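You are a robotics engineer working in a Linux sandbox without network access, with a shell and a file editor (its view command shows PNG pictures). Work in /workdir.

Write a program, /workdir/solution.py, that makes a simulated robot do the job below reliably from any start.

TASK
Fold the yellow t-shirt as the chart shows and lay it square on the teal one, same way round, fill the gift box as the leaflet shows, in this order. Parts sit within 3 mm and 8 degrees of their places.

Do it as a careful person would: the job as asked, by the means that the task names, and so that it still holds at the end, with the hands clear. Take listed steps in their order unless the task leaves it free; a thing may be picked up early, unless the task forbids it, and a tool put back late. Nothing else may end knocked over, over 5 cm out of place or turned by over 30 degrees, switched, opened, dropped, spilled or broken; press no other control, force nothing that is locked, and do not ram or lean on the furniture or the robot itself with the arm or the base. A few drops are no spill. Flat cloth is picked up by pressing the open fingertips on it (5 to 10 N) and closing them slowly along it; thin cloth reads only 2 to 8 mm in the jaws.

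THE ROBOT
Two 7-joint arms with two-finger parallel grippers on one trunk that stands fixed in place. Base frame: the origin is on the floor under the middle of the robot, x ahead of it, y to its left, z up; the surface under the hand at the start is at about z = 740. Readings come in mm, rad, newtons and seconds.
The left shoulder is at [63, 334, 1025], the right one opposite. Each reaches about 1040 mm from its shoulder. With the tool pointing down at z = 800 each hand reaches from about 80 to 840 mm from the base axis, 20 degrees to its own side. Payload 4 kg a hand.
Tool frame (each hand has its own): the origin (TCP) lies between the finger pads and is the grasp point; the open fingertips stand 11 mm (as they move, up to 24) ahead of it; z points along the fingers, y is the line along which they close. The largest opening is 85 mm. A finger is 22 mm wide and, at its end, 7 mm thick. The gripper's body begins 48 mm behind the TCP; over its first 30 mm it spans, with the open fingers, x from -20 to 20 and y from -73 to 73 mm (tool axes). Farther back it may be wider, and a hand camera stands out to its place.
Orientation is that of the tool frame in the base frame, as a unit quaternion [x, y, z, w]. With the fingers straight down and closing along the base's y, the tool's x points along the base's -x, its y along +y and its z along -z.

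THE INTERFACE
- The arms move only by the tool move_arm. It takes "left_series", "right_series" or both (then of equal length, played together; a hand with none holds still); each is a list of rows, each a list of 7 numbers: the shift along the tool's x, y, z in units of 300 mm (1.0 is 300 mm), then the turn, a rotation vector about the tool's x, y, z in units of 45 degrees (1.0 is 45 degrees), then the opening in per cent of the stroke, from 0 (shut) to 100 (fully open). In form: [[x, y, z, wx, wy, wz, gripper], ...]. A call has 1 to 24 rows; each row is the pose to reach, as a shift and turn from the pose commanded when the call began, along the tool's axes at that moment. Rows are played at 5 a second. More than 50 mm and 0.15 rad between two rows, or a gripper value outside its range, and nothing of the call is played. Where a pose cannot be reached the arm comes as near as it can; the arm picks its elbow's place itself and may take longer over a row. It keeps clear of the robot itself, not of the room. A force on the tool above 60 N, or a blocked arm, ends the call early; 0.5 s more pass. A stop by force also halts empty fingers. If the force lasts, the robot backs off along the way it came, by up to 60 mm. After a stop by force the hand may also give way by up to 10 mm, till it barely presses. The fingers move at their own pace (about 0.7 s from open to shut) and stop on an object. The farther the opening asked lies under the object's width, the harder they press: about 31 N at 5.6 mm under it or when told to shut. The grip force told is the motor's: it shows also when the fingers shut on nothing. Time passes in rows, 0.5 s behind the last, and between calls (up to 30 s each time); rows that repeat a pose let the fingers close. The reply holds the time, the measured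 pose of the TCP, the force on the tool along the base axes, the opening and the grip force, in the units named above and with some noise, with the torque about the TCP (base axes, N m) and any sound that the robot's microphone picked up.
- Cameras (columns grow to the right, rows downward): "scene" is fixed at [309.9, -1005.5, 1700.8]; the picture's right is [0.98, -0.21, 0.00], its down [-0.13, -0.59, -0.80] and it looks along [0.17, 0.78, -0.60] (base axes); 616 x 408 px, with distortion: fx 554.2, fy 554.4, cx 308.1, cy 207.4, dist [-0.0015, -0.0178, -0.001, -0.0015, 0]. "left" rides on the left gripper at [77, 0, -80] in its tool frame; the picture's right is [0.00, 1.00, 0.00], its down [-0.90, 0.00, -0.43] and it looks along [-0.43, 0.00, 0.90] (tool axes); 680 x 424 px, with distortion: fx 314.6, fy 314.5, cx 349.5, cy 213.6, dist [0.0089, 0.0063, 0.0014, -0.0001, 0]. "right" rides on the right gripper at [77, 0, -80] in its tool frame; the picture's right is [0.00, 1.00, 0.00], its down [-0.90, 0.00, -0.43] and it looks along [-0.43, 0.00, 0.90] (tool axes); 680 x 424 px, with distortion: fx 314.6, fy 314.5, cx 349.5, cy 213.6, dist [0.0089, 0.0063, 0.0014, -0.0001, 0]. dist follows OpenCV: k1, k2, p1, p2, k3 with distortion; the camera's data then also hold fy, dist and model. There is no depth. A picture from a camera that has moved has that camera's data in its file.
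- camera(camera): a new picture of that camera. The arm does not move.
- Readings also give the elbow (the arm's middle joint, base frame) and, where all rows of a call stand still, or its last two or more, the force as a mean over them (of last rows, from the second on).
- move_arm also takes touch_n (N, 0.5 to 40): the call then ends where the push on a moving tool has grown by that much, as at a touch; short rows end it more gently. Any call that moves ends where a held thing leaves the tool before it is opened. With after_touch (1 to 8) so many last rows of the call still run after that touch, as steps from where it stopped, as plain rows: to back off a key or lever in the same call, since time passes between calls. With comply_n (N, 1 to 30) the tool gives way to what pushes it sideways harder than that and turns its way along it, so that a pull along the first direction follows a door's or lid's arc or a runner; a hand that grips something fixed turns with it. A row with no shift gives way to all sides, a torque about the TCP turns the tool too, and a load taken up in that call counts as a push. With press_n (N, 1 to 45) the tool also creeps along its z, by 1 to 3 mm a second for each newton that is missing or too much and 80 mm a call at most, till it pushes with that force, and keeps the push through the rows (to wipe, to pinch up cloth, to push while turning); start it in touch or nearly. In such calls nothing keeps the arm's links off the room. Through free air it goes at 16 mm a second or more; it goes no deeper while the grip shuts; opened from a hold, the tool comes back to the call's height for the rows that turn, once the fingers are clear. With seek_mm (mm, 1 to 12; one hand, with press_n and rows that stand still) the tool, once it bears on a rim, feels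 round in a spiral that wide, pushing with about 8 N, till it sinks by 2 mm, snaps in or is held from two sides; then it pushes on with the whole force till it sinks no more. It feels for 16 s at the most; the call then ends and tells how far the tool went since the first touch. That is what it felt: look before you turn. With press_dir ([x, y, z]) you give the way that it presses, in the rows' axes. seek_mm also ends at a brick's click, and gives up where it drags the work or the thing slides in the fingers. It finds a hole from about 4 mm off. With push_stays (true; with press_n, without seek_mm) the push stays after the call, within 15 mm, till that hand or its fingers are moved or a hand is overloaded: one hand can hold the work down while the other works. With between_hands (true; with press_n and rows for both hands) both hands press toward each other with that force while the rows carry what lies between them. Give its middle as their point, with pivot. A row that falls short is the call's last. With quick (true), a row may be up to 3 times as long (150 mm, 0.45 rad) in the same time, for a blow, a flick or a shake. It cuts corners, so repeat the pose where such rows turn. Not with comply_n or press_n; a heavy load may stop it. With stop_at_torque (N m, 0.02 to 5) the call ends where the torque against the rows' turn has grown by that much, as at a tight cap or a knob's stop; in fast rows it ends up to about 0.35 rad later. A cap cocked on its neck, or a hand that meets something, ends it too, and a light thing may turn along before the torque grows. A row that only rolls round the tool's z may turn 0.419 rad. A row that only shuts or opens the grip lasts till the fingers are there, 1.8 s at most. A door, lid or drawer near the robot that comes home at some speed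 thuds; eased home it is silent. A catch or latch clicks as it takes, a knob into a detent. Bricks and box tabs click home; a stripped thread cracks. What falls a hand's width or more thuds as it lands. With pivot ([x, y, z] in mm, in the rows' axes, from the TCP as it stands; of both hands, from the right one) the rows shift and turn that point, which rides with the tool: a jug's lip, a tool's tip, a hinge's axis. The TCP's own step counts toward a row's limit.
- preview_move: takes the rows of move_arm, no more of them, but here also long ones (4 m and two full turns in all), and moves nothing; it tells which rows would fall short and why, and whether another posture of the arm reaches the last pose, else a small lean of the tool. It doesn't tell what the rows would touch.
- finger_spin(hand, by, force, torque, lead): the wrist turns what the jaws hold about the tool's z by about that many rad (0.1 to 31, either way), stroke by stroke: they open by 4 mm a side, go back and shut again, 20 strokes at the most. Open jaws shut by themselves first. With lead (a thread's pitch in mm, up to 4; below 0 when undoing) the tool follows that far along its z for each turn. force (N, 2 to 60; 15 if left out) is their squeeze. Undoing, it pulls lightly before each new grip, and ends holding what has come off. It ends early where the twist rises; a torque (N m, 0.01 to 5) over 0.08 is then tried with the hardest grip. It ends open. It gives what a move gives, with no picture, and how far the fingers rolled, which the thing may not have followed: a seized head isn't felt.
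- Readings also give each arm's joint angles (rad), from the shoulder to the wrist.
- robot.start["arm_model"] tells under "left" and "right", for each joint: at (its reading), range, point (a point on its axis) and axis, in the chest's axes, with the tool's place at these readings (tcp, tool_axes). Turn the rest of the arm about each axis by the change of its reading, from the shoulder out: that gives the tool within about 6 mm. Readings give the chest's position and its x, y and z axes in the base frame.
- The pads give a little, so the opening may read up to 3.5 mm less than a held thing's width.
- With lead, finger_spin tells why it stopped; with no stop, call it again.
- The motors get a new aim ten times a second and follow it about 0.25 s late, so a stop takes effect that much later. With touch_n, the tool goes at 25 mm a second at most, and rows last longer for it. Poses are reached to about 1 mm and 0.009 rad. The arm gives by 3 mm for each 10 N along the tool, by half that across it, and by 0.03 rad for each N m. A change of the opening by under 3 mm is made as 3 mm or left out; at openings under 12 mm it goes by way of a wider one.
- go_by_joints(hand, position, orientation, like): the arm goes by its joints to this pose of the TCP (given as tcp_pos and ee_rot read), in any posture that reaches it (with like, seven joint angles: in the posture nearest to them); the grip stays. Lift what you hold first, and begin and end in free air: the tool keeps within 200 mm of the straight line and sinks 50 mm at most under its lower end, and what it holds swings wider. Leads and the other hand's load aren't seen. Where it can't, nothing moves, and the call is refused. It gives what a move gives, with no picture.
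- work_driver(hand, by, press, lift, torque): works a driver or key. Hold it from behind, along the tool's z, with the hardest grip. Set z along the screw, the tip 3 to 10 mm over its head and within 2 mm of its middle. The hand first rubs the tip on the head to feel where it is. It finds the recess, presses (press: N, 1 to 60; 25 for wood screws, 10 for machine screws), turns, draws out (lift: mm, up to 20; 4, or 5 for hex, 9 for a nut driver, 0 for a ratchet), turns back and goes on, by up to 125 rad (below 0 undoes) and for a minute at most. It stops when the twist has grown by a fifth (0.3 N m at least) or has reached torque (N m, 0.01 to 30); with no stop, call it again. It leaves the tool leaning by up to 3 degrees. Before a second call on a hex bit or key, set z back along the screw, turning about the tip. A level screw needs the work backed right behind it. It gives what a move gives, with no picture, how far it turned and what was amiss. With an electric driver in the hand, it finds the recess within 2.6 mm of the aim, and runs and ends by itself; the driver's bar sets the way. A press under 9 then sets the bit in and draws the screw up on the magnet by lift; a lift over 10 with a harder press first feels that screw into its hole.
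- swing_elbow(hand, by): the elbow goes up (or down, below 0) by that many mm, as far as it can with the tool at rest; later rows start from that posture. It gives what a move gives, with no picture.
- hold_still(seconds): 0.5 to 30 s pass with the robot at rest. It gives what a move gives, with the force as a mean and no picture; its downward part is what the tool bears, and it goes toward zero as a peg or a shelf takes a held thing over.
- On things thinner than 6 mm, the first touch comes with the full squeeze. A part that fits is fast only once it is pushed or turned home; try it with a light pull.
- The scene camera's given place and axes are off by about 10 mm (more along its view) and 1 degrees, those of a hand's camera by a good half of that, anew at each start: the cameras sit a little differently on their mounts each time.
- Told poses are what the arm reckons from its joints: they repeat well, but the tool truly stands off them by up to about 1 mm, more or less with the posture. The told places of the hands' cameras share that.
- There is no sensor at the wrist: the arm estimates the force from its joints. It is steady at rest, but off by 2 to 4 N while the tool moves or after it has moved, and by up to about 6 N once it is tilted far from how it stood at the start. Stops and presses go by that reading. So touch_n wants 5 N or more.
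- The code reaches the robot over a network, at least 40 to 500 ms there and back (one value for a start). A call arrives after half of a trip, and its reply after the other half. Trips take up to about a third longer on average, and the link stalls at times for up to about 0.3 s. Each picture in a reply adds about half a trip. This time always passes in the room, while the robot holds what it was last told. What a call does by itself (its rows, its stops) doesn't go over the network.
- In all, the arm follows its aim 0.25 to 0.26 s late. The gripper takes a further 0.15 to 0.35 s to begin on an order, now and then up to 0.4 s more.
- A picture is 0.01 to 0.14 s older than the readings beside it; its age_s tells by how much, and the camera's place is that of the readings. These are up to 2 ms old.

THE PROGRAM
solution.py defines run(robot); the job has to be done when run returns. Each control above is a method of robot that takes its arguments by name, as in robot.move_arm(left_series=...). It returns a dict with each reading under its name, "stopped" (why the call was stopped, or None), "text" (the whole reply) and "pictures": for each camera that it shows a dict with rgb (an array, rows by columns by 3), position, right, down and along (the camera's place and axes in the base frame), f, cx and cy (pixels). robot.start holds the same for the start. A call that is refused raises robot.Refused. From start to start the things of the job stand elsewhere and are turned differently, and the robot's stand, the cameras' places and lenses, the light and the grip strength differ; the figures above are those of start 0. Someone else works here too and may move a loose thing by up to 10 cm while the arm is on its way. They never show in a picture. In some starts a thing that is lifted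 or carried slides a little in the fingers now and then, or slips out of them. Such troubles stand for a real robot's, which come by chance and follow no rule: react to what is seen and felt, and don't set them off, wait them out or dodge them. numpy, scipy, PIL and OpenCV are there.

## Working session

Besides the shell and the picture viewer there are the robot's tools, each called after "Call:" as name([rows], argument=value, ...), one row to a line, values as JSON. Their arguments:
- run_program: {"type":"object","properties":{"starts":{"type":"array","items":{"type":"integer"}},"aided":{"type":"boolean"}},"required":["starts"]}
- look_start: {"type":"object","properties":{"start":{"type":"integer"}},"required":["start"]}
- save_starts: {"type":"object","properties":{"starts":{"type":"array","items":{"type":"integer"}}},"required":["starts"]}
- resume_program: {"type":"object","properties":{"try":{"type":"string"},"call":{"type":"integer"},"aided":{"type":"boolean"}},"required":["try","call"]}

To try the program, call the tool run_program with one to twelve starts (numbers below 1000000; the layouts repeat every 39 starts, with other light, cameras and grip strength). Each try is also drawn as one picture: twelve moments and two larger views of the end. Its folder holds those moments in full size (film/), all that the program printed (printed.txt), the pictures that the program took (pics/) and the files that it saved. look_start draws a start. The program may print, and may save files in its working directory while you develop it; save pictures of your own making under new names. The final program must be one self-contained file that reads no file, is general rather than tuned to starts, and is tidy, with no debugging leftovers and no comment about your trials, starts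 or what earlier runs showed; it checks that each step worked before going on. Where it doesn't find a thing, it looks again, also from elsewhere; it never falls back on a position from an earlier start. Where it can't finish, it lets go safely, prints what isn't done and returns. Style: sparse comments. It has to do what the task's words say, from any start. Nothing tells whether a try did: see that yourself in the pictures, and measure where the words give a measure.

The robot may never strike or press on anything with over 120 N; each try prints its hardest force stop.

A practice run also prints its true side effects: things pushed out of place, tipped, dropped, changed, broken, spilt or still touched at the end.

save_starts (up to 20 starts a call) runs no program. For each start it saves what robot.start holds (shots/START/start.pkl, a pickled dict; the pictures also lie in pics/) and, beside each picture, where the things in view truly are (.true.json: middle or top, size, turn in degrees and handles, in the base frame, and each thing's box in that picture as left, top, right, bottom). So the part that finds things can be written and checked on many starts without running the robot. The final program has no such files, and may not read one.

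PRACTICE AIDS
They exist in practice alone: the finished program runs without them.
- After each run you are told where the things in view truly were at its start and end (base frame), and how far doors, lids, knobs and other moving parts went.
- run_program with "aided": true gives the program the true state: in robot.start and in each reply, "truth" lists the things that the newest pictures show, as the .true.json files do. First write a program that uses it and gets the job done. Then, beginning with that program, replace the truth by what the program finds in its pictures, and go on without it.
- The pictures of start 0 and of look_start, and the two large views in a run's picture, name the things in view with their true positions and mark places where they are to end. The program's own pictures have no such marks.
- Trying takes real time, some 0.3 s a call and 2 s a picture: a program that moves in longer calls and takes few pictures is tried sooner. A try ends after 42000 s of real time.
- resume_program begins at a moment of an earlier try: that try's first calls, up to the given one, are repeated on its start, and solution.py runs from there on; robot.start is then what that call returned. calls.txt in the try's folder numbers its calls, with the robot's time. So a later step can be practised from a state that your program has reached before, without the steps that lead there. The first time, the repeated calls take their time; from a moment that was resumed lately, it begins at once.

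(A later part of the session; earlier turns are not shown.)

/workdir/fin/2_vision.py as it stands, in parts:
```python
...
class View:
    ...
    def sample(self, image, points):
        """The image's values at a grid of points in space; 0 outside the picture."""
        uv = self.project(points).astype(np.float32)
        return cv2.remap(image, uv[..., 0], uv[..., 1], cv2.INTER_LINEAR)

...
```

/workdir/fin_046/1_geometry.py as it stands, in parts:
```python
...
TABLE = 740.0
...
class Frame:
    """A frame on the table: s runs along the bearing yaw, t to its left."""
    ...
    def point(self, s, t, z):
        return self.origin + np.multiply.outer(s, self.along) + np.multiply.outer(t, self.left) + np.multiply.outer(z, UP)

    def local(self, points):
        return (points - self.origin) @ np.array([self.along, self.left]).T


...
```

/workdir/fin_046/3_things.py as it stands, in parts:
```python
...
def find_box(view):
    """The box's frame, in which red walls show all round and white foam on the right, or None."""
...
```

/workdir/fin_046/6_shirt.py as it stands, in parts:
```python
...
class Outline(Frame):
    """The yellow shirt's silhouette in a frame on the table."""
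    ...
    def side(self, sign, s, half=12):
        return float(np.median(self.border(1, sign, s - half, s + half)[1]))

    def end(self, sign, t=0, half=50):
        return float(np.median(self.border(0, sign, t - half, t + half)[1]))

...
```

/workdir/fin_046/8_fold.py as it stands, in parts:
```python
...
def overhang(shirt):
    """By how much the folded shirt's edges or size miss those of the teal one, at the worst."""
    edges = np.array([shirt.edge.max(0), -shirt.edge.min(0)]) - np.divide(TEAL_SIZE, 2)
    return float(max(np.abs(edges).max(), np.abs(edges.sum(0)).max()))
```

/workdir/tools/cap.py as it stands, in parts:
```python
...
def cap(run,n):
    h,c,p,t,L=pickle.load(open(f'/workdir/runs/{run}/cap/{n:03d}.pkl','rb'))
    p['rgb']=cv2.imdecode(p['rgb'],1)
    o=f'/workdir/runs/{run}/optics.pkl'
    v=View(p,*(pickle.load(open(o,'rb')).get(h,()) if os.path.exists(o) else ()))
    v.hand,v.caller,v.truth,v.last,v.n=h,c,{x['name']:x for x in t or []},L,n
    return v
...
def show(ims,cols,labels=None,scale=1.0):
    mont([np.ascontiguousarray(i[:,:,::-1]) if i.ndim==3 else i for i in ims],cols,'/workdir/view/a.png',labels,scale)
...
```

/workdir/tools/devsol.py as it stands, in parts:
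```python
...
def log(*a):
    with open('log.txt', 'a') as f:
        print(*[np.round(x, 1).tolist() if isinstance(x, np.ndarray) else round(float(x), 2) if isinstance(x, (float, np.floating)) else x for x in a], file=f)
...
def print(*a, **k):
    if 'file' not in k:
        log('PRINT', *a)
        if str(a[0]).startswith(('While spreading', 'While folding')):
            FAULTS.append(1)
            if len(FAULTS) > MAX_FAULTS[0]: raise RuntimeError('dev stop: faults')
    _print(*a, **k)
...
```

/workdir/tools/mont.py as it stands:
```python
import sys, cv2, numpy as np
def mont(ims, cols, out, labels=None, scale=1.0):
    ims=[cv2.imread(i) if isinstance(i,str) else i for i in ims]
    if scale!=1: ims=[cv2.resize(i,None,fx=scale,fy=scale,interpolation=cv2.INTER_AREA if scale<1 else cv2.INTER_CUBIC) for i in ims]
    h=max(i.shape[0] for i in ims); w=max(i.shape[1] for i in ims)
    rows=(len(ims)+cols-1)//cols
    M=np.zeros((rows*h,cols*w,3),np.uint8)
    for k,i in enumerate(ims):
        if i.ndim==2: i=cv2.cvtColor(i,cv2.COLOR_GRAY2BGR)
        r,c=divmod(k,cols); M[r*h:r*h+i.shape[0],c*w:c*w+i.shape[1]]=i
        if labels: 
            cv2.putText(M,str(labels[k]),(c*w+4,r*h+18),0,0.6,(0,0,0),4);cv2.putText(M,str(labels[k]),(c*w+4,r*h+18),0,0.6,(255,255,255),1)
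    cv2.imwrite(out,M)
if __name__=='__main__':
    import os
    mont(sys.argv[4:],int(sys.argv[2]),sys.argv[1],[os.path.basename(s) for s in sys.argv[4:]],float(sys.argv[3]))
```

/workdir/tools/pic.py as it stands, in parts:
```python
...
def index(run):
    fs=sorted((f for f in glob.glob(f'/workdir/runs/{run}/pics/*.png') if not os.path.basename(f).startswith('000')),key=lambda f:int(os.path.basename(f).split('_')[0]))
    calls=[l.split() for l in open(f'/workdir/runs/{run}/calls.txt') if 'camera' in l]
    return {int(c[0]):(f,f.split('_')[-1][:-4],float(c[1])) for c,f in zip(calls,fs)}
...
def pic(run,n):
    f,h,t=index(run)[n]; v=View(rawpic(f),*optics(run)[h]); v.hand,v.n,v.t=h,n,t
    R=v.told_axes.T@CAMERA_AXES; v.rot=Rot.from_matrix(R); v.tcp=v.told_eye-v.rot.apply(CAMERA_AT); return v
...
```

View /workdir/view/a.png

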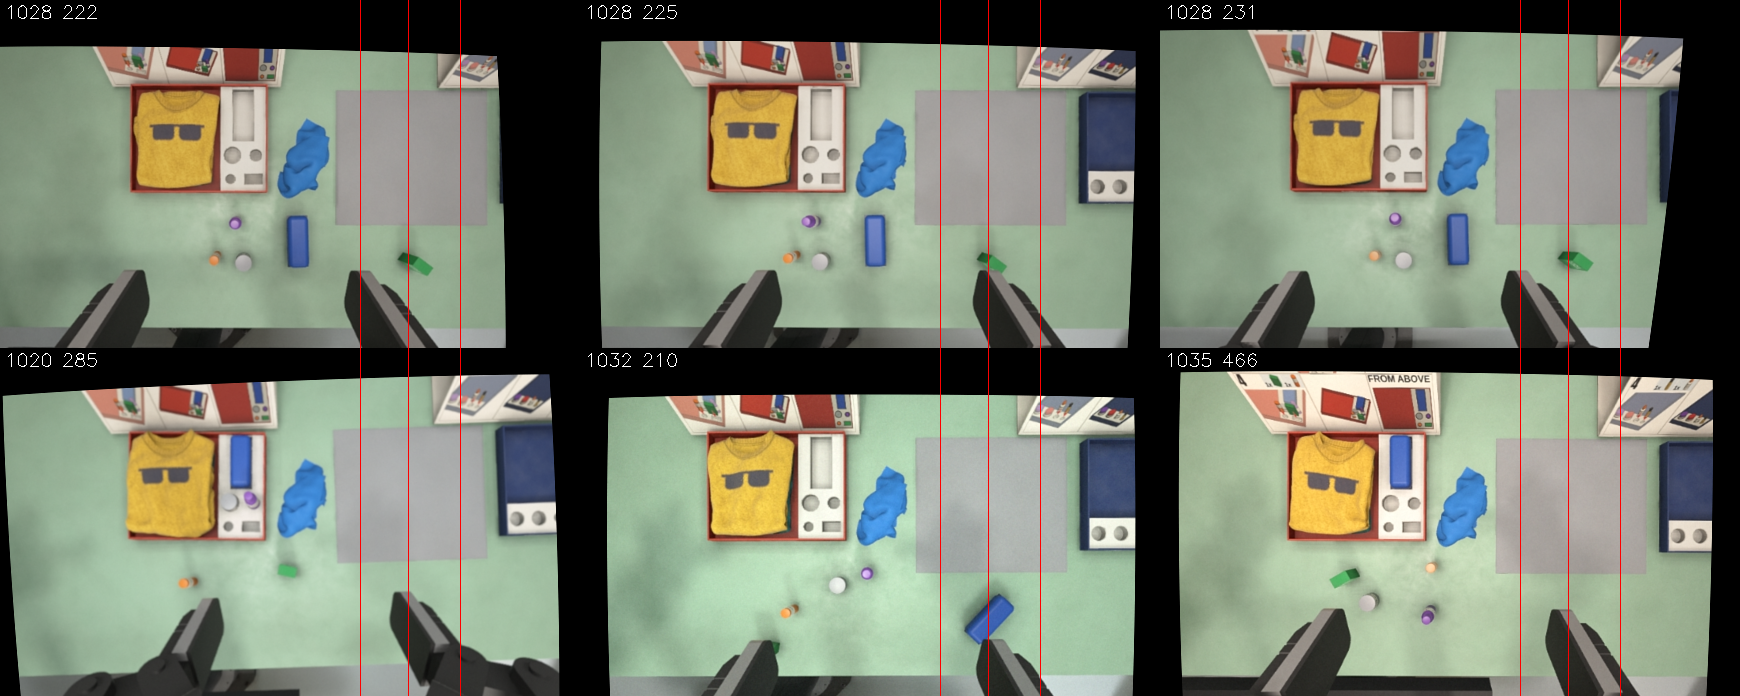

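```bash
cd /workdir && rm -f view/a.png; cat > tools/final2.py <<'EOF'
exec(open('/workdir/tools/pic.py').read().split("\nif __name__")[0])
ims=[];lab=[]
for run in sorted(sum([glob.glob('/workdir/runs/%s*'%a) for a in sys.argv[1:]],[])):
    run=os.path.basename(run); I=index(run); P={n:json.load(open(f[:-4]+'.json'))['position'] for n,(f,h,t) in I.items()}
    ns=[n for n in I if I[n][1]=='right' and 1120<P[n][2]<1136 and abs(json.load(open(I[n][0][:-4]+'.json'))['along'][2])>0.9]
    if not ns: print(run,'none'); continue
    bs=[b for n in [m for m in I if P[m][2]>1372 and m<ns[-1]][2:][-4:] for b in [find_box(pic(run,n))] if b]
    box=Frame(np.median([b.origin for b in bs],0),np.median([b.yaw for b in bs])); c=box.point(-3,55,0)
    o=Outline(pic(run,ns[-1]),c,box.yaw,780); top=o.view
    print(run,len(ns),'L',[round(o.side(1,s,6)) for s in (-85,-40,0,40,70)],'R',[round(o.side(-1,s,6)) for s in (-85,-40,0,40,70)],'near',[round(o.end(-1,t,8)) for t in (60,0,-60)],'far',[round(o.end(1,t,8)) for t in (70,0,-70)],'box',o.edge.min(0),o.edge.max(0),'size',np.ptp(o.edge,axis=0),'over',overhang(o))
    S,T=np.mgrid[150:-150:-0.85,135:-135:-0.85]
    im=top.sample(top.rgb,o.point(S,T,780)).copy(); cv2.rectangle(im,(int(41/.85),int(36/.85)),(int(229/.85),int(264/.85)),(0,0,255),1)
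    ims.append(im); lab.append(run.split('start')[1]+(' tucked' if len(ns)>1 else ''))
show(ims,5,lab,1.0)
EOF
python3 tools/final2.py 046
```

```text
046_start1018 1 L [84, 91, 98, 101, 101] R [-85, -86, -86, -89, -87] near [-113, -115, -107] far [98, 107, 104] box [-115.  -90.] [123. 101.] size [238. 191.] over 9.0
046_start1020 1 L [100, 101, 101, 102, 100] R [-96, -95, -97, -98, -96] near [-112, -118, -117] far [116, 109, 113] box [-119.  -98.] [128. 103.] size [247. 201.] over 18.0
046_start1022 1 L [86, 84, 86, 89, 84] R [-81, -81, -87, -90, -88] near [-110, -113, -105] far [118, 112, 116] box [-113.  -90.] [135.  89.] size [248. 179.] over 20.5
046_start1025 1 L [91, 92, 97, 102, 103] R [-83, -86, -86, -87, -84] near [-118, -117, -111] far [101, 109, 111] box [-118.  -88.] [127. 103.] size [245. 191.] over 16.0
046_start1028 1 L [86, 84, 92, 98, 86] R [-87, -88, -93, -99, -99] near [-115, -117, -110] far [104, 107, 102] box [-117.  -99.] [109.  99.] size [226. 198.] over 9.0
046_start1031 none
046_start1032 1 L [85, 89, 93, 99, 100] R [-84, -85, -89, -92, -95] near [-115, -116, -107] far [105, 112, 113] box [-117.  -96.] [130. 101.] size [247. 197.] over 18.0
046_start1033 1 L [93, 94, 96, 98, 98] R [-87, -91, -98, -100, -87] near [-115, -121, -120] far [99, 102, 105] box [-123. -102.] [112.  99.] size [235. 201.] over 12.0
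046_start1034 1 L [85, 84, 83, 84, 78] R [-79, -81, -92, -100, -100] near [-109, -115, -110] far [111, 107, 104] box [-115. -100.] [125.  86.] size [240. 186.] over 11.0
046_start1035 1 L [92, 88, 87, 88, 86] R [-84, -88, -96, -101, -100] near [-108, -113, -109] far [112, 105, 103] box [-114. -102.] [125.  93.] size [239. 195.] over 10.5
```

View /workdir/view/a.png

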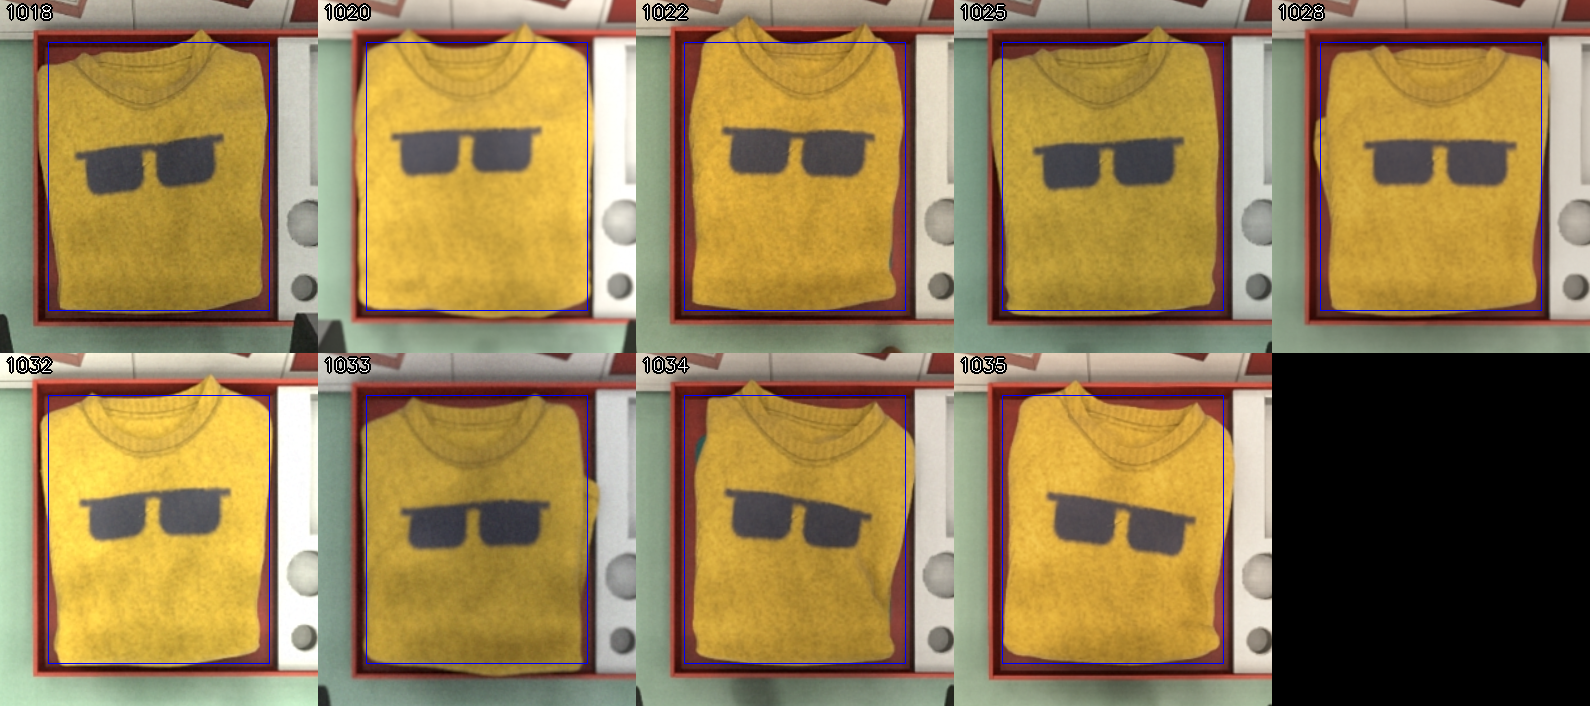

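```bash
cd /workdir && cat > tools/neck.py <<'EOF'
exec(open('/workdir/tools/cap.py').read().split("import os\nif __name__")[0])
import re
for run in sorted(sum([glob.glob('/workdir/runs/%s_*'%a) for a in sys.argv[1:]],[])):
    L=open(run+'/log.txt').read(); run=os.path.basename(run)
    st=re.findall(r'STEP (fold_side|fold_hem|turn_over) call (\d+)\n   sides (\[\[.*?\]\]) ends (\S+) (\S+) area \d+ \[(\S+), (\S+), 0.0\] (\S+) (\[\[.*\]\])',L)
    out=[]
    for name,n,sides,e0,e1,x,y,yaw,c in st[-4:]:
        f=Frame((float(x),float(y)),float(yaw)); c=np.array(eval(c),float); sd=np.array(eval(sides))
        o=Outline(cap(run,int(n)),f.origin,f.yaw,TABLE+4)
        tips_=[o.edge[np.argmin(o.edge@(1,-0.3*k))] for k in (1,-1)]
        s='neck %3.0f seen %3.0f ds %3.0f mid %s'%(f.local(c[4])[1],(tips_[0][1]+tips_[1][1])/2,tips_[0][0]-tips_[1][0],sd.mean(1).round().astype(int).tolist() if name!='fold_side' else '')
        if name=='turn_over':
            o=Outline(o.view,f.origin,f.yaw,TABLE+14); s+=' fold %.0f'%(o.end(1,65,12)-o.end(1,-65,12))
        out.append(s)
    e=re.findall(r'END \[(\S+), (\S+), 0.0\] (\[\[.*?\]\]) \S+ (\[\[.*\]\])',L); h=re.findall(r'   hang (\[\[.*\]\])',L)
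    if e and h: print(run[4:],' | '.join(out),'| hang %.0f end %d ds %d'%(eval(h[-1])[4][1]-float(e[-1][1]),eval(e[-1][3])[4][1],0))
EOF
python3 tools/neck.py 042 034 033
```

```text
start29 neck  -1 seen  -8 ds   2 mid  | neck   2 seen  -4 ds   1 mid  | neck  19 seen  13 ds   7 mid [8, 6, 4, 2, 0] | neck  19 seen  -4 ds  -7 mid [8, 2, 4] fold -2 | hang 22 end 25 ds 0
start41 neck  -4 seen  -8 ds   0 mid  | neck  -3 seen  -6 ds   1 mid  | neck   8 seen   6 ds   6 mid [11, 8, 6, 2, 0] | neck   9 seen   4 ds   3 mid [10, 8, 6] fold 3 | hang 11 end 14 ds 0
start46 neck  -1 seen  -6 ds   0 mid  | neck  -0 seen  -5 ds   0 mid  | neck   1 seen  -3 ds   3 mid [0, 0, 0, -1, 0] | neck   2 seen  -8 ds   0 mid [0, 2, 1] fold -4 | hang 2 end 4 ds 0
start48 neck   1 seen  -4 ds   2 mid  | neck   2 seen  -2 ds   2 mid  | neck   1 seen  -2 ds   2 mid [2, 2, 4, 2, 3] | neck   2 seen  -0 ds   2 mid [3, 4, 5] fold 3 | hang -5 end -25 ds 0
start62 neck  -0 seen  -2 ds   1 mid  | neck   1 seen  -2 ds   1 mid  | neck  -5 seen  -7 ds  -1 mid [-8, -4, -2, 0, 4] | neck  -3 seen  14 ds  13 mid [-1, 0, 0] fold 4 | hang -5 end -10 ds 0
start74 neck   6 seen   2 ds   4 mid  | neck  10 seen   7 ds   4 mid [2, 2, 2, 1, 0] | neck  11 seen   8 ds   4 mid [4, 2, 4, 3, 4] | neck  11 seen   5 ds  -3 mid [8, 8, 8] fold -1 | hang 12 end 14 ds 0
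start44 neck   5 seen  -4 ds   3 mid  | neck   5 seen  -0 ds   4 mid  | neck   3 seen  -2 ds   2 mid [-10, -7, -4, -1, 0] | neck   7 seen -10 ds  -4 mid [-5, -3, 2] fold 0 | hang 10 end 17 ds 0
start54 neck  -1 seen  -6 ds  -3 mid  | neck  -0 seen  -4 ds  -2 mid  | neck  -0 seen  -4 ds  -2 mid [0, -2, -2, -2, 0] | neck   3 seen  -8 ds  -4 mid [2, 1, 0] fold 1 | hang -8 end -7 ds 0
start61 neck  -1 seen  -6 ds  -1 mid  | neck  -0 seen  -4 ds   1 mid  | neck  -0 seen  -6 ds   0 mid [0, -2, -2, 0, -1] | neck   4 seen   0 ds   3 mid [4, 1, 0] fold -1 | hang 6 end 9 ds 0
start63 neck  -4 seen  -9 ds  -2 mid  | neck  -3 seen  -8 ds  -1 mid  | neck  -3 seen  -7 ds   0 mid [0, 0, 2, 2, -2] | neck   1 seen  -4 ds   1 mid [4, 3, 4] fold 4 | hang 0 end -7 ds 0
start67 neck   2 seen  -4 ds   0 mid  | neck   3 seen  -2 ds   0 mid  | neck   2 seen  -4 ds   0 mid [-4, -1, 0, 0, -1] | neck   6 seen -10 ds  -1 mid [0, 2, 4] fold -1 | hang 2 end -2 ds 0
start68 neck   3 seen   1 ds   5 mid  | neck   4 seen   3 ds   8 mid  | neck  15 seen  14 ds   8 mid [6, 7, 8, 0, -2] | neck  17 seen  16 ds  10 mid [8, 2, 2] fold -3 | hang 71 end 75 ds 0
start112 neck  -4 seen -10 ds  -1 mid  | neck  -2 seen  -7 ds  -1 mid  | neck  -3 seen  -6 ds   1 mid [2, 2, 2, 2, 2] | neck  -1 seen  -3 ds   3 mid [3, 2, 4] fold -1 | hang -5 end -12 ds 0
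start79 neck   8 seen   6 ds   0 mid  | neck   9 seen   7 ds   1 mid  | neck   5 seen   4 ds   1 mid [-2, -2, 0, 2, 2] | neck   9 seen  -3 ds   2 mid [2, 2, 0] fold 3 | hang 14 end 20 ds 0
start81 neck  -4 seen  -4 ds  -4 mid  | neck  -2 seen  -2 ds  -2 mid  | neck  -3 seen  -2 ds  -2 mid [1, 2, 4, 5, 4] | neck  -2 seen   0 ds  11 mid [2, 4, 2] fold 6 | hang -7 end -15 ds 0
start88 neck   1 seen  -3 ds   0 mid  | neck   2 seen  -0 ds   2 mid  | neck   5 seen   2 ds   4 mid [2, 2, 2, 2, -2] | neck   7 seen   0 ds   3 mid [4, 4, 2] fold 3 | hang 6 end 5 ds 0
start91 neck  -5 seen -10 ds  -2 mid  | neck  -4 seen  -7 ds  -1 mid  | neck  -2 seen  -6 ds  -1 mid [2, 2, 4, 4, 2] | neck   2 seen   0 ds   2 mid [6, 6, 8] fold 1 | hang -2 end -3 ds 0
start94 neck   3 seen   0 ds   3 mid  | neck   3 seen   0 ds   3 mid  | neck   6 seen   6 ds   4 mid [0, 0, -1, 1, 2] | neck   7 seen   6 ds   4 mid [0, 0, 0] fold 0 | hang 12 end 17 ds 0
```

```bash
cd /workdir && cat > tools/seats.py <<'EOF'
import re,sys,glob
for f in sorted(sum([glob.glob('/workdir/runs/%s_*/log.txt'%a) for a in sys.argv[1:]],[])):
    L=open(f).read().split('\n'); out=[]; z0=None; zs=[]
    for l in L:
        m=re.search(r'move (\w+):\d+<(\w+).*?\| [rl] \[(\S+), (\S+), (\S+)\] F(\[.*?\]) w(\S+) g(\S+)',l)
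        if not m: continue
        if m[1]=='seat' and z0 is None: z0=float(m[5])-34; zs=['w%.0f'%float(m[7])]
        elif z0 is not None and 'seat' in (m[1],m[2]): zs.append('%.0f'%(float(m[5])-z0)+(m[6].replace(' ','') if '!!' in l else ''))
        elif z0 is not None: out.append(' '.join(zs)); z0=None
    if out: print(f.split('/')[-2],' | '.join(out))
EOF
python3 tools/seats.py '0*'
```

```text
022_start15 w50 2 | w40 14[0,1,1] -0[-5,6,9] | w28 18[-1,1,3] 2[0,1,2] | w42 2 | w22 2
022_start7 w50 15[1,0,-3] 0[-4,3,8] | w40 18[0,2,1] 2[0,1,-1] | w28 2 | w42 2 | w22 2
022_start8 w50 2 | w40 1 | w28 1 | w42 1 | w22 2
022_start9 w50 15[1,0,-1] -0[4,0,8] | w40 18[0,0,0] 4[0,4,6] | w28 18[1,0,1] 2[1,1,1] | w42 0 | w22 1
030_start0 w50 1 | w39 14[1,1,-1] 1 | w28 2 | w42 15[2,1,-2] 1 | w22 1
030_start12 w50 1 | w39 2 | w28 2 | w42 1 | w21 1
033_start29 w50 16[-2,-1,1] 10[-1,-2,1] 10[-2,-2,2] | w40 2 | w28 2 | w42 2 0 0 0 | w22 2
033_start41 w50 2 | w40 15[0,0,2] 1 | w28 0 | w42 1 | w22 2
033_start46 w50 21[0,1,-1] 7[0,0,0] 7[-1,1,0] | w40 4[-1,0,0] | w28 1 | w42 16[1,1,1] 16[1,1,0] 15[1,0,0] -6[3,4,6] | w22 20[0,1,1] 20[-1,0,1] 20[0,0,1] 4[0,0,2]
033_start48 w50 15[0,1,-2] 1 | w40 2 | w28 0 | w42 2 | w22 1
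033_start62 w50 15[1,1,0] 2 | w39 17[1,0,1] 17[0,0,1] 17[0,1,0] 3[0,-1,1] | w28 2 | w41 2 | w22 1
033_start74 w50 1 | w40 2 | w28 1 | w42 2 | w22 1
034_start44 w50 2 | w40 1 | w28 2 | w42 2 | w22 1
034_start54 w50 14[0,0,-2] 8[2,-1,0] 4 | w39 16[2,-1,0] 16[0,-1,0] 16[0,0,1] 2[1,0,1] | w28 1 | w42 1 | w22 2
034_start61 w50 2 | w40 15[-2,-2,-2] 15[-1,-1,-1] 3 | w28 2 | w42 1 | w22 2
034_start63 w50 6[-2,2,2] 6 | w40 2 | w28 2 | w42 2 | w22 2
034_start67 w50 2 | w40 1 | w28 2 | w42 1 | w22 2
037_start68 w50 20[0,-1,2] 7 | w39 1 | w28 2 | w42 1 | w22 2
042_start112 w50 2 | w40 2 | w28 1 | w42 2 | w22 2
042_start79 w50 2 | w40 2 | w28 2 | w42 2 | w22 2
042_start81 w50 3 | w40 1 | w28 1 | w42 1 | w22 3[1,0,2]
042_start88 w50 2 | w40 2 | w28 2 | w42 2 | w22 2
042_start91 w50 1 | w40 1 | w28 2 | w42 1 | w22 5[0,1,0] 4
042_start94 w50 2 | w40 16[-1,-2,1] 4 | w28 2 | w42 1 | w22 2
```

```bash
cd /workdir && ls && ls fin tools src && wc -l fin/*.py && cat mk.sh
```

```text
build.sh
data
fin
fin_034
fin_046
mk.sh
pics
runs
shots
solution.py
src
start0
tools
view
fin:
1_geometry.py
2_vision.py
3_things.py
4_arms.py
5_bench.py
6_shirt.py
7_unfold.py
8_fold.py
9_run.py

src:
base.py
calib.py
cloth.py
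d23.py
d24.py
d25.py
d26.py
d27.py
d30.py
d35.py
d38.py
d39.py
d40.py
d43.py
d47.py
dev.py
devcloth.py
devfull.py
devlog.py
devres.py
exp1.py
exp10.py
exp11.py
exp12.py
exp13.py
exp2.py
exp3.py
exp4.py
exp5.py
exp6.py
exp7.py
exp8.py
exp9.py
keys.py
kin.py
partsonly.py
vision0.py

tools:
bx.py
cap.py
d14.py
d18.py
devsol.py
ed.py
f18.py
final.py
final2.py
fing.py
fing2.py
lib.py
lint.py
mock.py
mont.py
neck.py
ov.py
ov2.py
pic.py
plan.py
seats.py
starts.json
steps.py
t1.py
t10.py
t11.py
t12.py
t13.py
t14.py
t15.py
t16.py
t17.py
t18.py
t19.py
t2.py
t20.py
t21.py
t22.py
t23.py
t3.py
t4.py
t5.py
t6.py
t7.py
t8.py
t9.py
tk.py
  166 fin/1_geometry.py
  136 fin/2_vision.py
  194 fin/3_things.py
  104 fin/4_arms.py
  341 fin/5_bench.py
   93 fin/6_shirt.py
  229 fin/7_unfold.py
  184 fin/8_fold.py
  122 fin/9_run.py
 1569 total
#!/bin/bash
cd /workdir; cat $(ls fin/[0-9]*.py) src/devlog.py "$@" > solution.py; python3 -c "import solution"; python3 -m pyflakes solution.py 2>/dev/null
```

```bash
cd /workdir && cat fin/1_*.py fin/2_*.py
```

```text
"""Folds the yellow t-shirt onto the teal one, then fills the gift box. Lengths are in mm, angles in degrees."""
import itertools
import math
from collections import namedtuple

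import cv2
import numpy as np
from scipy.ndimage import map_coordinates, uniform_filter1d
from scipy.optimize import least_squares, minimize
from scipy.spatial import cKDTree
from scipy.spatial.transform import Rotation as Rot

HANDS = ("left", "right")
SIDE = {"left": 1, "right": -1}
TABLE = 740.0
UPPER_ARM, FOREARM, WRIST = 421.0, 314.0, 310.0
CAMERA_AT = np.array([76.5, 0, -80.6])
CAMERA_AXES = np.array([[0, 1, 0], [-0.9026, 0, -0.4305], [-0.4305, 0, 0.9026]])
UP = np.array([0, 0, 1.0])
Pose = namedtuple("Pose", "p rot")


class Fault(Exception):
    """A step did not go as planned."""


class Missed(Fault):
    """A grip on the shirt failed before anything was moved, so the step can be tried again."""


# Geometry

def vec(*values):
    return np.array(values, float)


def at(xy, z):
    return vec(xy[0], xy[1], z)


def unit(v):
    return np.asarray(v, float) / np.linalg.norm(v)


def bearing(v):
    return math.degrees(math.atan2(v[1], v[0]))


def heading(angle):
    return vec(math.cos(math.radians(angle)), math.sin(math.radians(angle)), 0)


def wrap(angle, period=360):
    return (angle + period / 2) % period - period / 2


def turned(angle):
    return Rot.from_euler("z", angle, degrees=True)


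class Frame:
    """A frame on the table: s runs along the bearing yaw, t to its left."""

    def __init__(self, origin, yaw):
        self.origin, self.yaw = at(origin, 0), yaw
        self.along, self.left = heading(yaw), heading(yaw + 90)

    def point(self, s, t, z):
        return self.origin + np.multiply.outer(s, self.along) + np.multiply.outer(t, self.left) + np.multiply.outer(z, UP)

    def local(self, points):
        return (points - self.origin) @ np.array([self.along, self.left]).T


def shoulder(hand):
    return vec(60, 330 * SIDE[hand], 1025)


def outward(hand, p):
    return bearing(p - shoulder(hand))


def down(yaw, lean=0.0, toward=None):
    """Fingers down with the camera on the side yaw, leant so that the tips swing toward a bearing (yaw if none)."""
    axis = heading((yaw if toward is None else toward) - 90)
    return Rot.from_rotvec(math.radians(lean) * axis) * Rot.from_euler("zx", [-yaw, 180], degrees=True)


def pitched(rot, angle):
    return Rot.from_euler("y", -angle, degrees=True) * rot


def posture(hand, p, rot):
    """Yaw, counted without passing the end of the wrist's travel, and the rotation vector of the lean."""
    z = rot.apply(UP)
    swing = vec(z[1], -z[0], 0) * math.acos(np.clip(-z[2], -1, 1)) / max(math.hypot(z[0], z[1]), 1e-9)
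    out = outward(hand, p)
    return out + wrap(bearing((Rot.from_rotvec(-swing) * rot).apply([1, 0, 0])) - out), swing


def between(hand, start, end, n):
    """n poses on the straight way from one pose to another."""
    (yaw0, swing0), (yaw1, swing1) = posture(hand, *start[:2]), posture(hand, *end[:2])
    return [(start[0] + (end[0] - start[0]) * f, Rot.from_rotvec(swing0 + (swing1 - swing0) * f) * down(yaw0 + (yaw1 - yaw0) * f))
            for f in np.arange(1, n + 1) / n]


def gaze(eye, target, yaw=0.0):
    """Pose that puts the hand's camera at eye and the target in the part of its picture that the fingers leave free."""
    along = unit(target - eye)
    right = unit(np.cross(along, heading(yaw) + 0.3 * UP))
    rot = Rot.from_matrix(np.array([right, np.cross(along, right), along]).T @ CAMERA_AXES) * Rot.from_euler("y", -10, degrees=True)
    return eye - rot.apply(CAMERA_AT), rot


def tips(p, rot):
    """Pose that brings the lowest edge of the shut fingertips to p."""
    x, y = np.clip(rot.as_matrix()[2, :2] / 0.15, -1, 1)
    return p - rot.apply([-11 * x, -7 * y, 24]), rot


def reaches(hand, p, rot):
    return 255 < np.linalg.norm(p - rot.apply(WRIST * UP) - shoulder(hand)) < 712


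def planar_joints(hand, p, lean):
    """Shoulder, elbow and wrist angles (rad) with the elbow up and the tool leant away from the shoulder."""
    d, lean = p - shoulder(hand), math.radians(lean)
    u, v = math.hypot(d[0], d[1]) - WRIST * math.sin(lean), d[2] + WRIST * math.cos(lean)
    elbow = math.acos(np.clip((u * u + v * v - UPPER_ARM ** 2 - FOREARM ** 2) / (2 * UPPER_ARM * FOREARM), -1, 1))
    upper = math.atan2(u, v) - math.atan2(FOREARM * math.sin(elbow), UPPER_ARM + FOREARM * math.cos(elbow))
    return upper, elbow, math.pi - lean - upper - elbow


def easy(hand, p, yaw):
    """The most upright orientation in which the hand reaches p with ease."""
    for lean in sorted(range(-40, 110, 2), key=abs):
        _, elbow, wrist = planar_joints(hand, p, lean)
        if 0.5 < elbow < 2.35 and abs(wrist) < 1.85:
            return down(yaw, lean, outward(hand, p))
    raise Fault("a place is out of reach")


def eased(hand, p, rot):
    """The pose, pitched forward or back as little as brings it within reach."""
    for pitch in sorted(range(-30, 62, 2), key=abs):
        if reaches(hand, p, pitched(rot, pitch)):
            return p, pitched(rot, pitch)
    return p, easy(hand, p, posture(hand, p, rot)[0])


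def links(hand, p, rot):
    """Points along the arm with its elbow up, and the arm's radius at each."""
    top, wrist = shoulder(hand), p - rot.apply(WRIST * UP)
    d, u = min(np.linalg.norm(wrist - top), UPPER_ARM + FOREARM), unit(wrist - top)
    ahead = (d * d + UPPER_ARM ** 2 - FOREARM ** 2) / (2 * d)
    elbow = top + u * ahead + unit(UP - u * u[2]) * math.sqrt(max(UPPER_ARM ** 2 - ahead ** 2, 0))
    arm = [np.linspace(top, elbow, 9), np.linspace(elbow, wrist, 7), np.linspace(wrist, p - rot.apply(110 * UP), 5)]
    gripper = p + rot.apply([(0, 40, -60), (0, -40, -60), (75, 25, -85), (75, -25, -85), (0, 0, 0)])
    return np.vstack(arm + [gripper]), np.repeat([55, 45, 25], [16, 5, 5])


def gap(left, right):
    """Clearance between the arms in these two poses."""
    (a, radius_a), (b, radius_b) = links("left", *left[:2]), links("right", *right[:2])
    return (np.linalg.norm(a[:, None] - b, axis=2) - radius_a[:, None] - radius_b).min()


# Pictures

YELLOW, RED = (-76, 13), (-12, 16)  # hue and its tolerance
TABLE_TINT = vec(-0.13, -0.13)


def ramp(x, zero, one):
    return np.clip((x - zero) / (one - zero), 0, 1).astype(np.float32)


def blobs(mask, least):
    """Masks of the connected patches of at least this many pixels, the largest first."""
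    _, labels, stats, _ = cv2.connectedComponentsWithStats(mask.astype(np.uint8))
    areas = stats[1:, cv2.CC_STAT_AREA]
    return [labels == k + 1 for k in np.argsort(-areas) if areas[k] >= least]


def morph(mask, operation, size):
    return cv2.morphologyEx(mask.astype(np.uint8), operation, cv2.getStructuringElement(cv2.MORPH_ELLIPSE, (size, size)))


class View:
    """A picture with its camera. mount corrects the camera's told place, cast its colours."""

    def __init__(self, picture, mount=np.zeros(6), cast=np.zeros(2)):
        self.rgb = np.ascontiguousarray(picture["rgb"])
        self.told_eye = np.array(picture["position"], float)
        self.told_axes = np.array([picture["right"], picture["down"], picture["along"]], float)
        self.correct(mount)
        self.K = np.array([[picture["f"], 0, picture["cx"]], [0, picture.get("fy", picture["f"]), picture["cy"]], [0, 0, 1.0]])
        self.dist = np.array(picture.get("dist", np.zeros(5)), float)
        self.grey = cv2.cvtColor(self.rgb, cv2.COLOR_RGB2GRAY).astype(np.float32)
        light = np.log(cv2.GaussianBlur(self.rgb.astype(np.float32), (0, 0), 0.8) + 4)
        self.tint = (light[..., ::2] - light[..., 1:2] - cast).astype(np.float32)

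    def correct(self, mount):
        self.eye = self.told_eye + mount[3:] @ self.told_axes
        self.axes = Rot.from_rotvec(mount[:3]).as_matrix().T @ self.told_axes
        return self

    def project(self, points):
        c = (np.asarray(points, float) - self.eye) @ self.axes.T
        z = np.where(c[..., 2] > 1, c[..., 2], np.nan)
        x, y = c[..., 0] / z, c[..., 1] / z
        r2 = np.where(x * x + y * y < 3.5, x * x + y * y, np.nan)
        k1, k2, p1, p2, k3 = self.dist
        gain = 1 + r2 * (k1 + r2 * (k2 + r2 * k3))
        u = x * gain + 2 * p1 * x * y + p2 * (r2 + 2 * x * x)
        v = y * gain + p1 * (r2 + 2 * y * y) + 2 * p2 * x * y
        return np.nan_to_num(np.stack([u, v], -1) * self.K.diagonal()[:2] + self.K[:2, 2], nan=-1e4)

    def rays(self, pixels):
        flat = cv2.undistortPoints(np.asarray(pixels, float).reshape(-1, 1, 2), self.K, self.dist).reshape(-1, 2)
        return np.c_[flat, np.ones(len(flat))] @ self.axes

    def on_plane(self, pixels, z):
        d = self.rays(pixels)
        return self.eye + d * ((z - self.eye[2]) / d[:, 2])[:, None]

    def sample(self, image, points):
        """The image's values at a grid of points in space; 0 outside the picture."""
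        uv = self.project(points).astype(np.float32)
        return cv2.remap(image, uv[..., 0], uv[..., 1], cv2.INTER_LINEAR)

    def colour(self, hue, tolerance):
        """How well each pixel matches a strong colour, from 0 to 1."""
        strength, angle = cv2.cartToPolar(self.tint[..., 0].copy(), self.tint[..., 1].copy(), angleInDegrees=True)
        return ramp(strength, 0.3, 0.5) * ramp(np.abs(wrap(angle - hue)), tolerance + 3, tolerance - 3)

    def neutral(self):
        tint = cv2.GaussianBlur(self.tint, (0, 0), 0.8)
        return ramp(tint.sum(2), -0.19, -0.09) * ramp(np.linalg.norm(tint, axis=2), 0.26, 0.18)

    def table(self):
        return ramp(np.linalg.norm(cv2.GaussianBlur(self.tint, (0, 0), 1.2) - TABLE_TINT, axis=2), 0.14, 0.08)

    def clear(self):
        """1 where the open fingers leave the view free."""
        mask = np.ones(self.grey.shape, np.float32)
        for k in (1, -1):
            shape = vec((100, 35), (175, 35), (360, 190), (360, 230), (125, 230), (100, 100)) * (k, 1) + self.K[:2, 2]
            cv2.fillPoly(mask, [shape.astype(np.int32)], 0)
        return mask


def colour_cast(view):
    """The camera's colour cast, from a picture that mostly shows the table."""
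    tints = view.tint[20:280:2, 120:560:2].reshape(-1, 2)
    middle = vec(-0.15, -0.16)
    for reach in (0.15, 0.08, 0.05):
        middle = np.median(tints[np.argsort(np.linalg.norm(tints - middle, axis=1))[:int(reach * 4 * len(tints))]], 0)
    return middle - TABLE_TINT


def edge_near(image, spots, across, reach):
    """Where the image rises most steeply along each direction within reach of its spot, and by how much a pixel."""
    steps = np.arange(-reach - 0.5, reach + 0.51, 0.1)
    where = spots[:, None] + across[:, None] * steps[:, None]
    profile = map_coordinates(image, [where[..., 1], where[..., 0]], order=3, mode="nearest")
    rise = profile[:, 10:] - profile[:, :-10]
    return spots + across * steps[5:-5][rise.argmax(1)][:, None], rise.max(1)


def edge_normals(spots, along, bright):
    across = (along - spots)[:, ::-1] * (1, -1)
    return across * (np.sign(np.sum(across * (bright - spots), 1)) / (np.linalg.norm(across, axis=1) + 1e-9))[:, None]


def mount_error(pictures):
    """How a hand's camera sits off its told mount, from the edges of the open finger pads in its pictures."""
    view, grey = View(pictures[0]), np.mean([View(picture).grey for picture in pictures], 0)
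    view.told_eye, view.told_axes = CAMERA_AT, CAMERA_AXES
    edges = (((6, 42.5, 11), (-5, 42.5, 11), (0, 0, 1), 10), ((-11.1, 42.5, 4), (-11.1, 42.5, -20), (-1, 0, 0), 14),
             ((11, 48.9, -4), (11, 48.9, -24), (0, -1, 0), 12), ((11, 44.8, -26.5), (11, 48, -26.5), (0, 0, 1), 6))
    spots, along, bright = np.array([np.array([p, p + unit(np.subtract(b, a)), p + n]) * (1, k, 1) for k in (1, -1)
                                     for a, b, n, count in edges for p in np.linspace(a, b, count)]).transpose(1, 0, 2)

    def seen(mount, points=spots):
        return view.correct(mount).project(points)

    mount = np.zeros(6)
    across = edge_normals(seen(mount), seen(mount, along), seen(mount, bright))
    gy, gx = np.gradient(cv2.GaussianBlur(np.log(grey + 20), (0, 0), 2))
    steps = np.arange(-12, 12.1, 0.75)
    shifts = np.array(list(itertools.product(steps, steps, 2 * steps)))
    c = (spots - CAMERA_AT) @ CAMERA_AXES.T - shifts[:, None]
    u, v = (np.rint(c[..., i] / c[..., 2] * view.K[i, i] + view.K[i, 2]).astype(int).clip(0, grey.shape[1 - i] - 1) for i in (0, 1))
    mount[3:] = shifts[np.minimum(gx[v, u] * across[:, 0] + gy[v, u] * across[:, 1], 0.1).sum(1).argmax()]
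    sharp, spread = cv2.GaussianBlur(grey, (0, 0), 0.8), vec(0.007, 0.007, 0.007, 4, 4, 8)
    for reach in (4, 2.5, 2):
        hits, rise = edge_near(sharp, seen(mount), across, reach)
        mount = least_squares(lambda m: np.r_[np.sum((seen(m) - hits) * across, 1) * (rise > 2), 0.15 * m / spread],
                              mount, loss="cauchy", f_scale=0.3, x_scale=spread).x
    return mount
```

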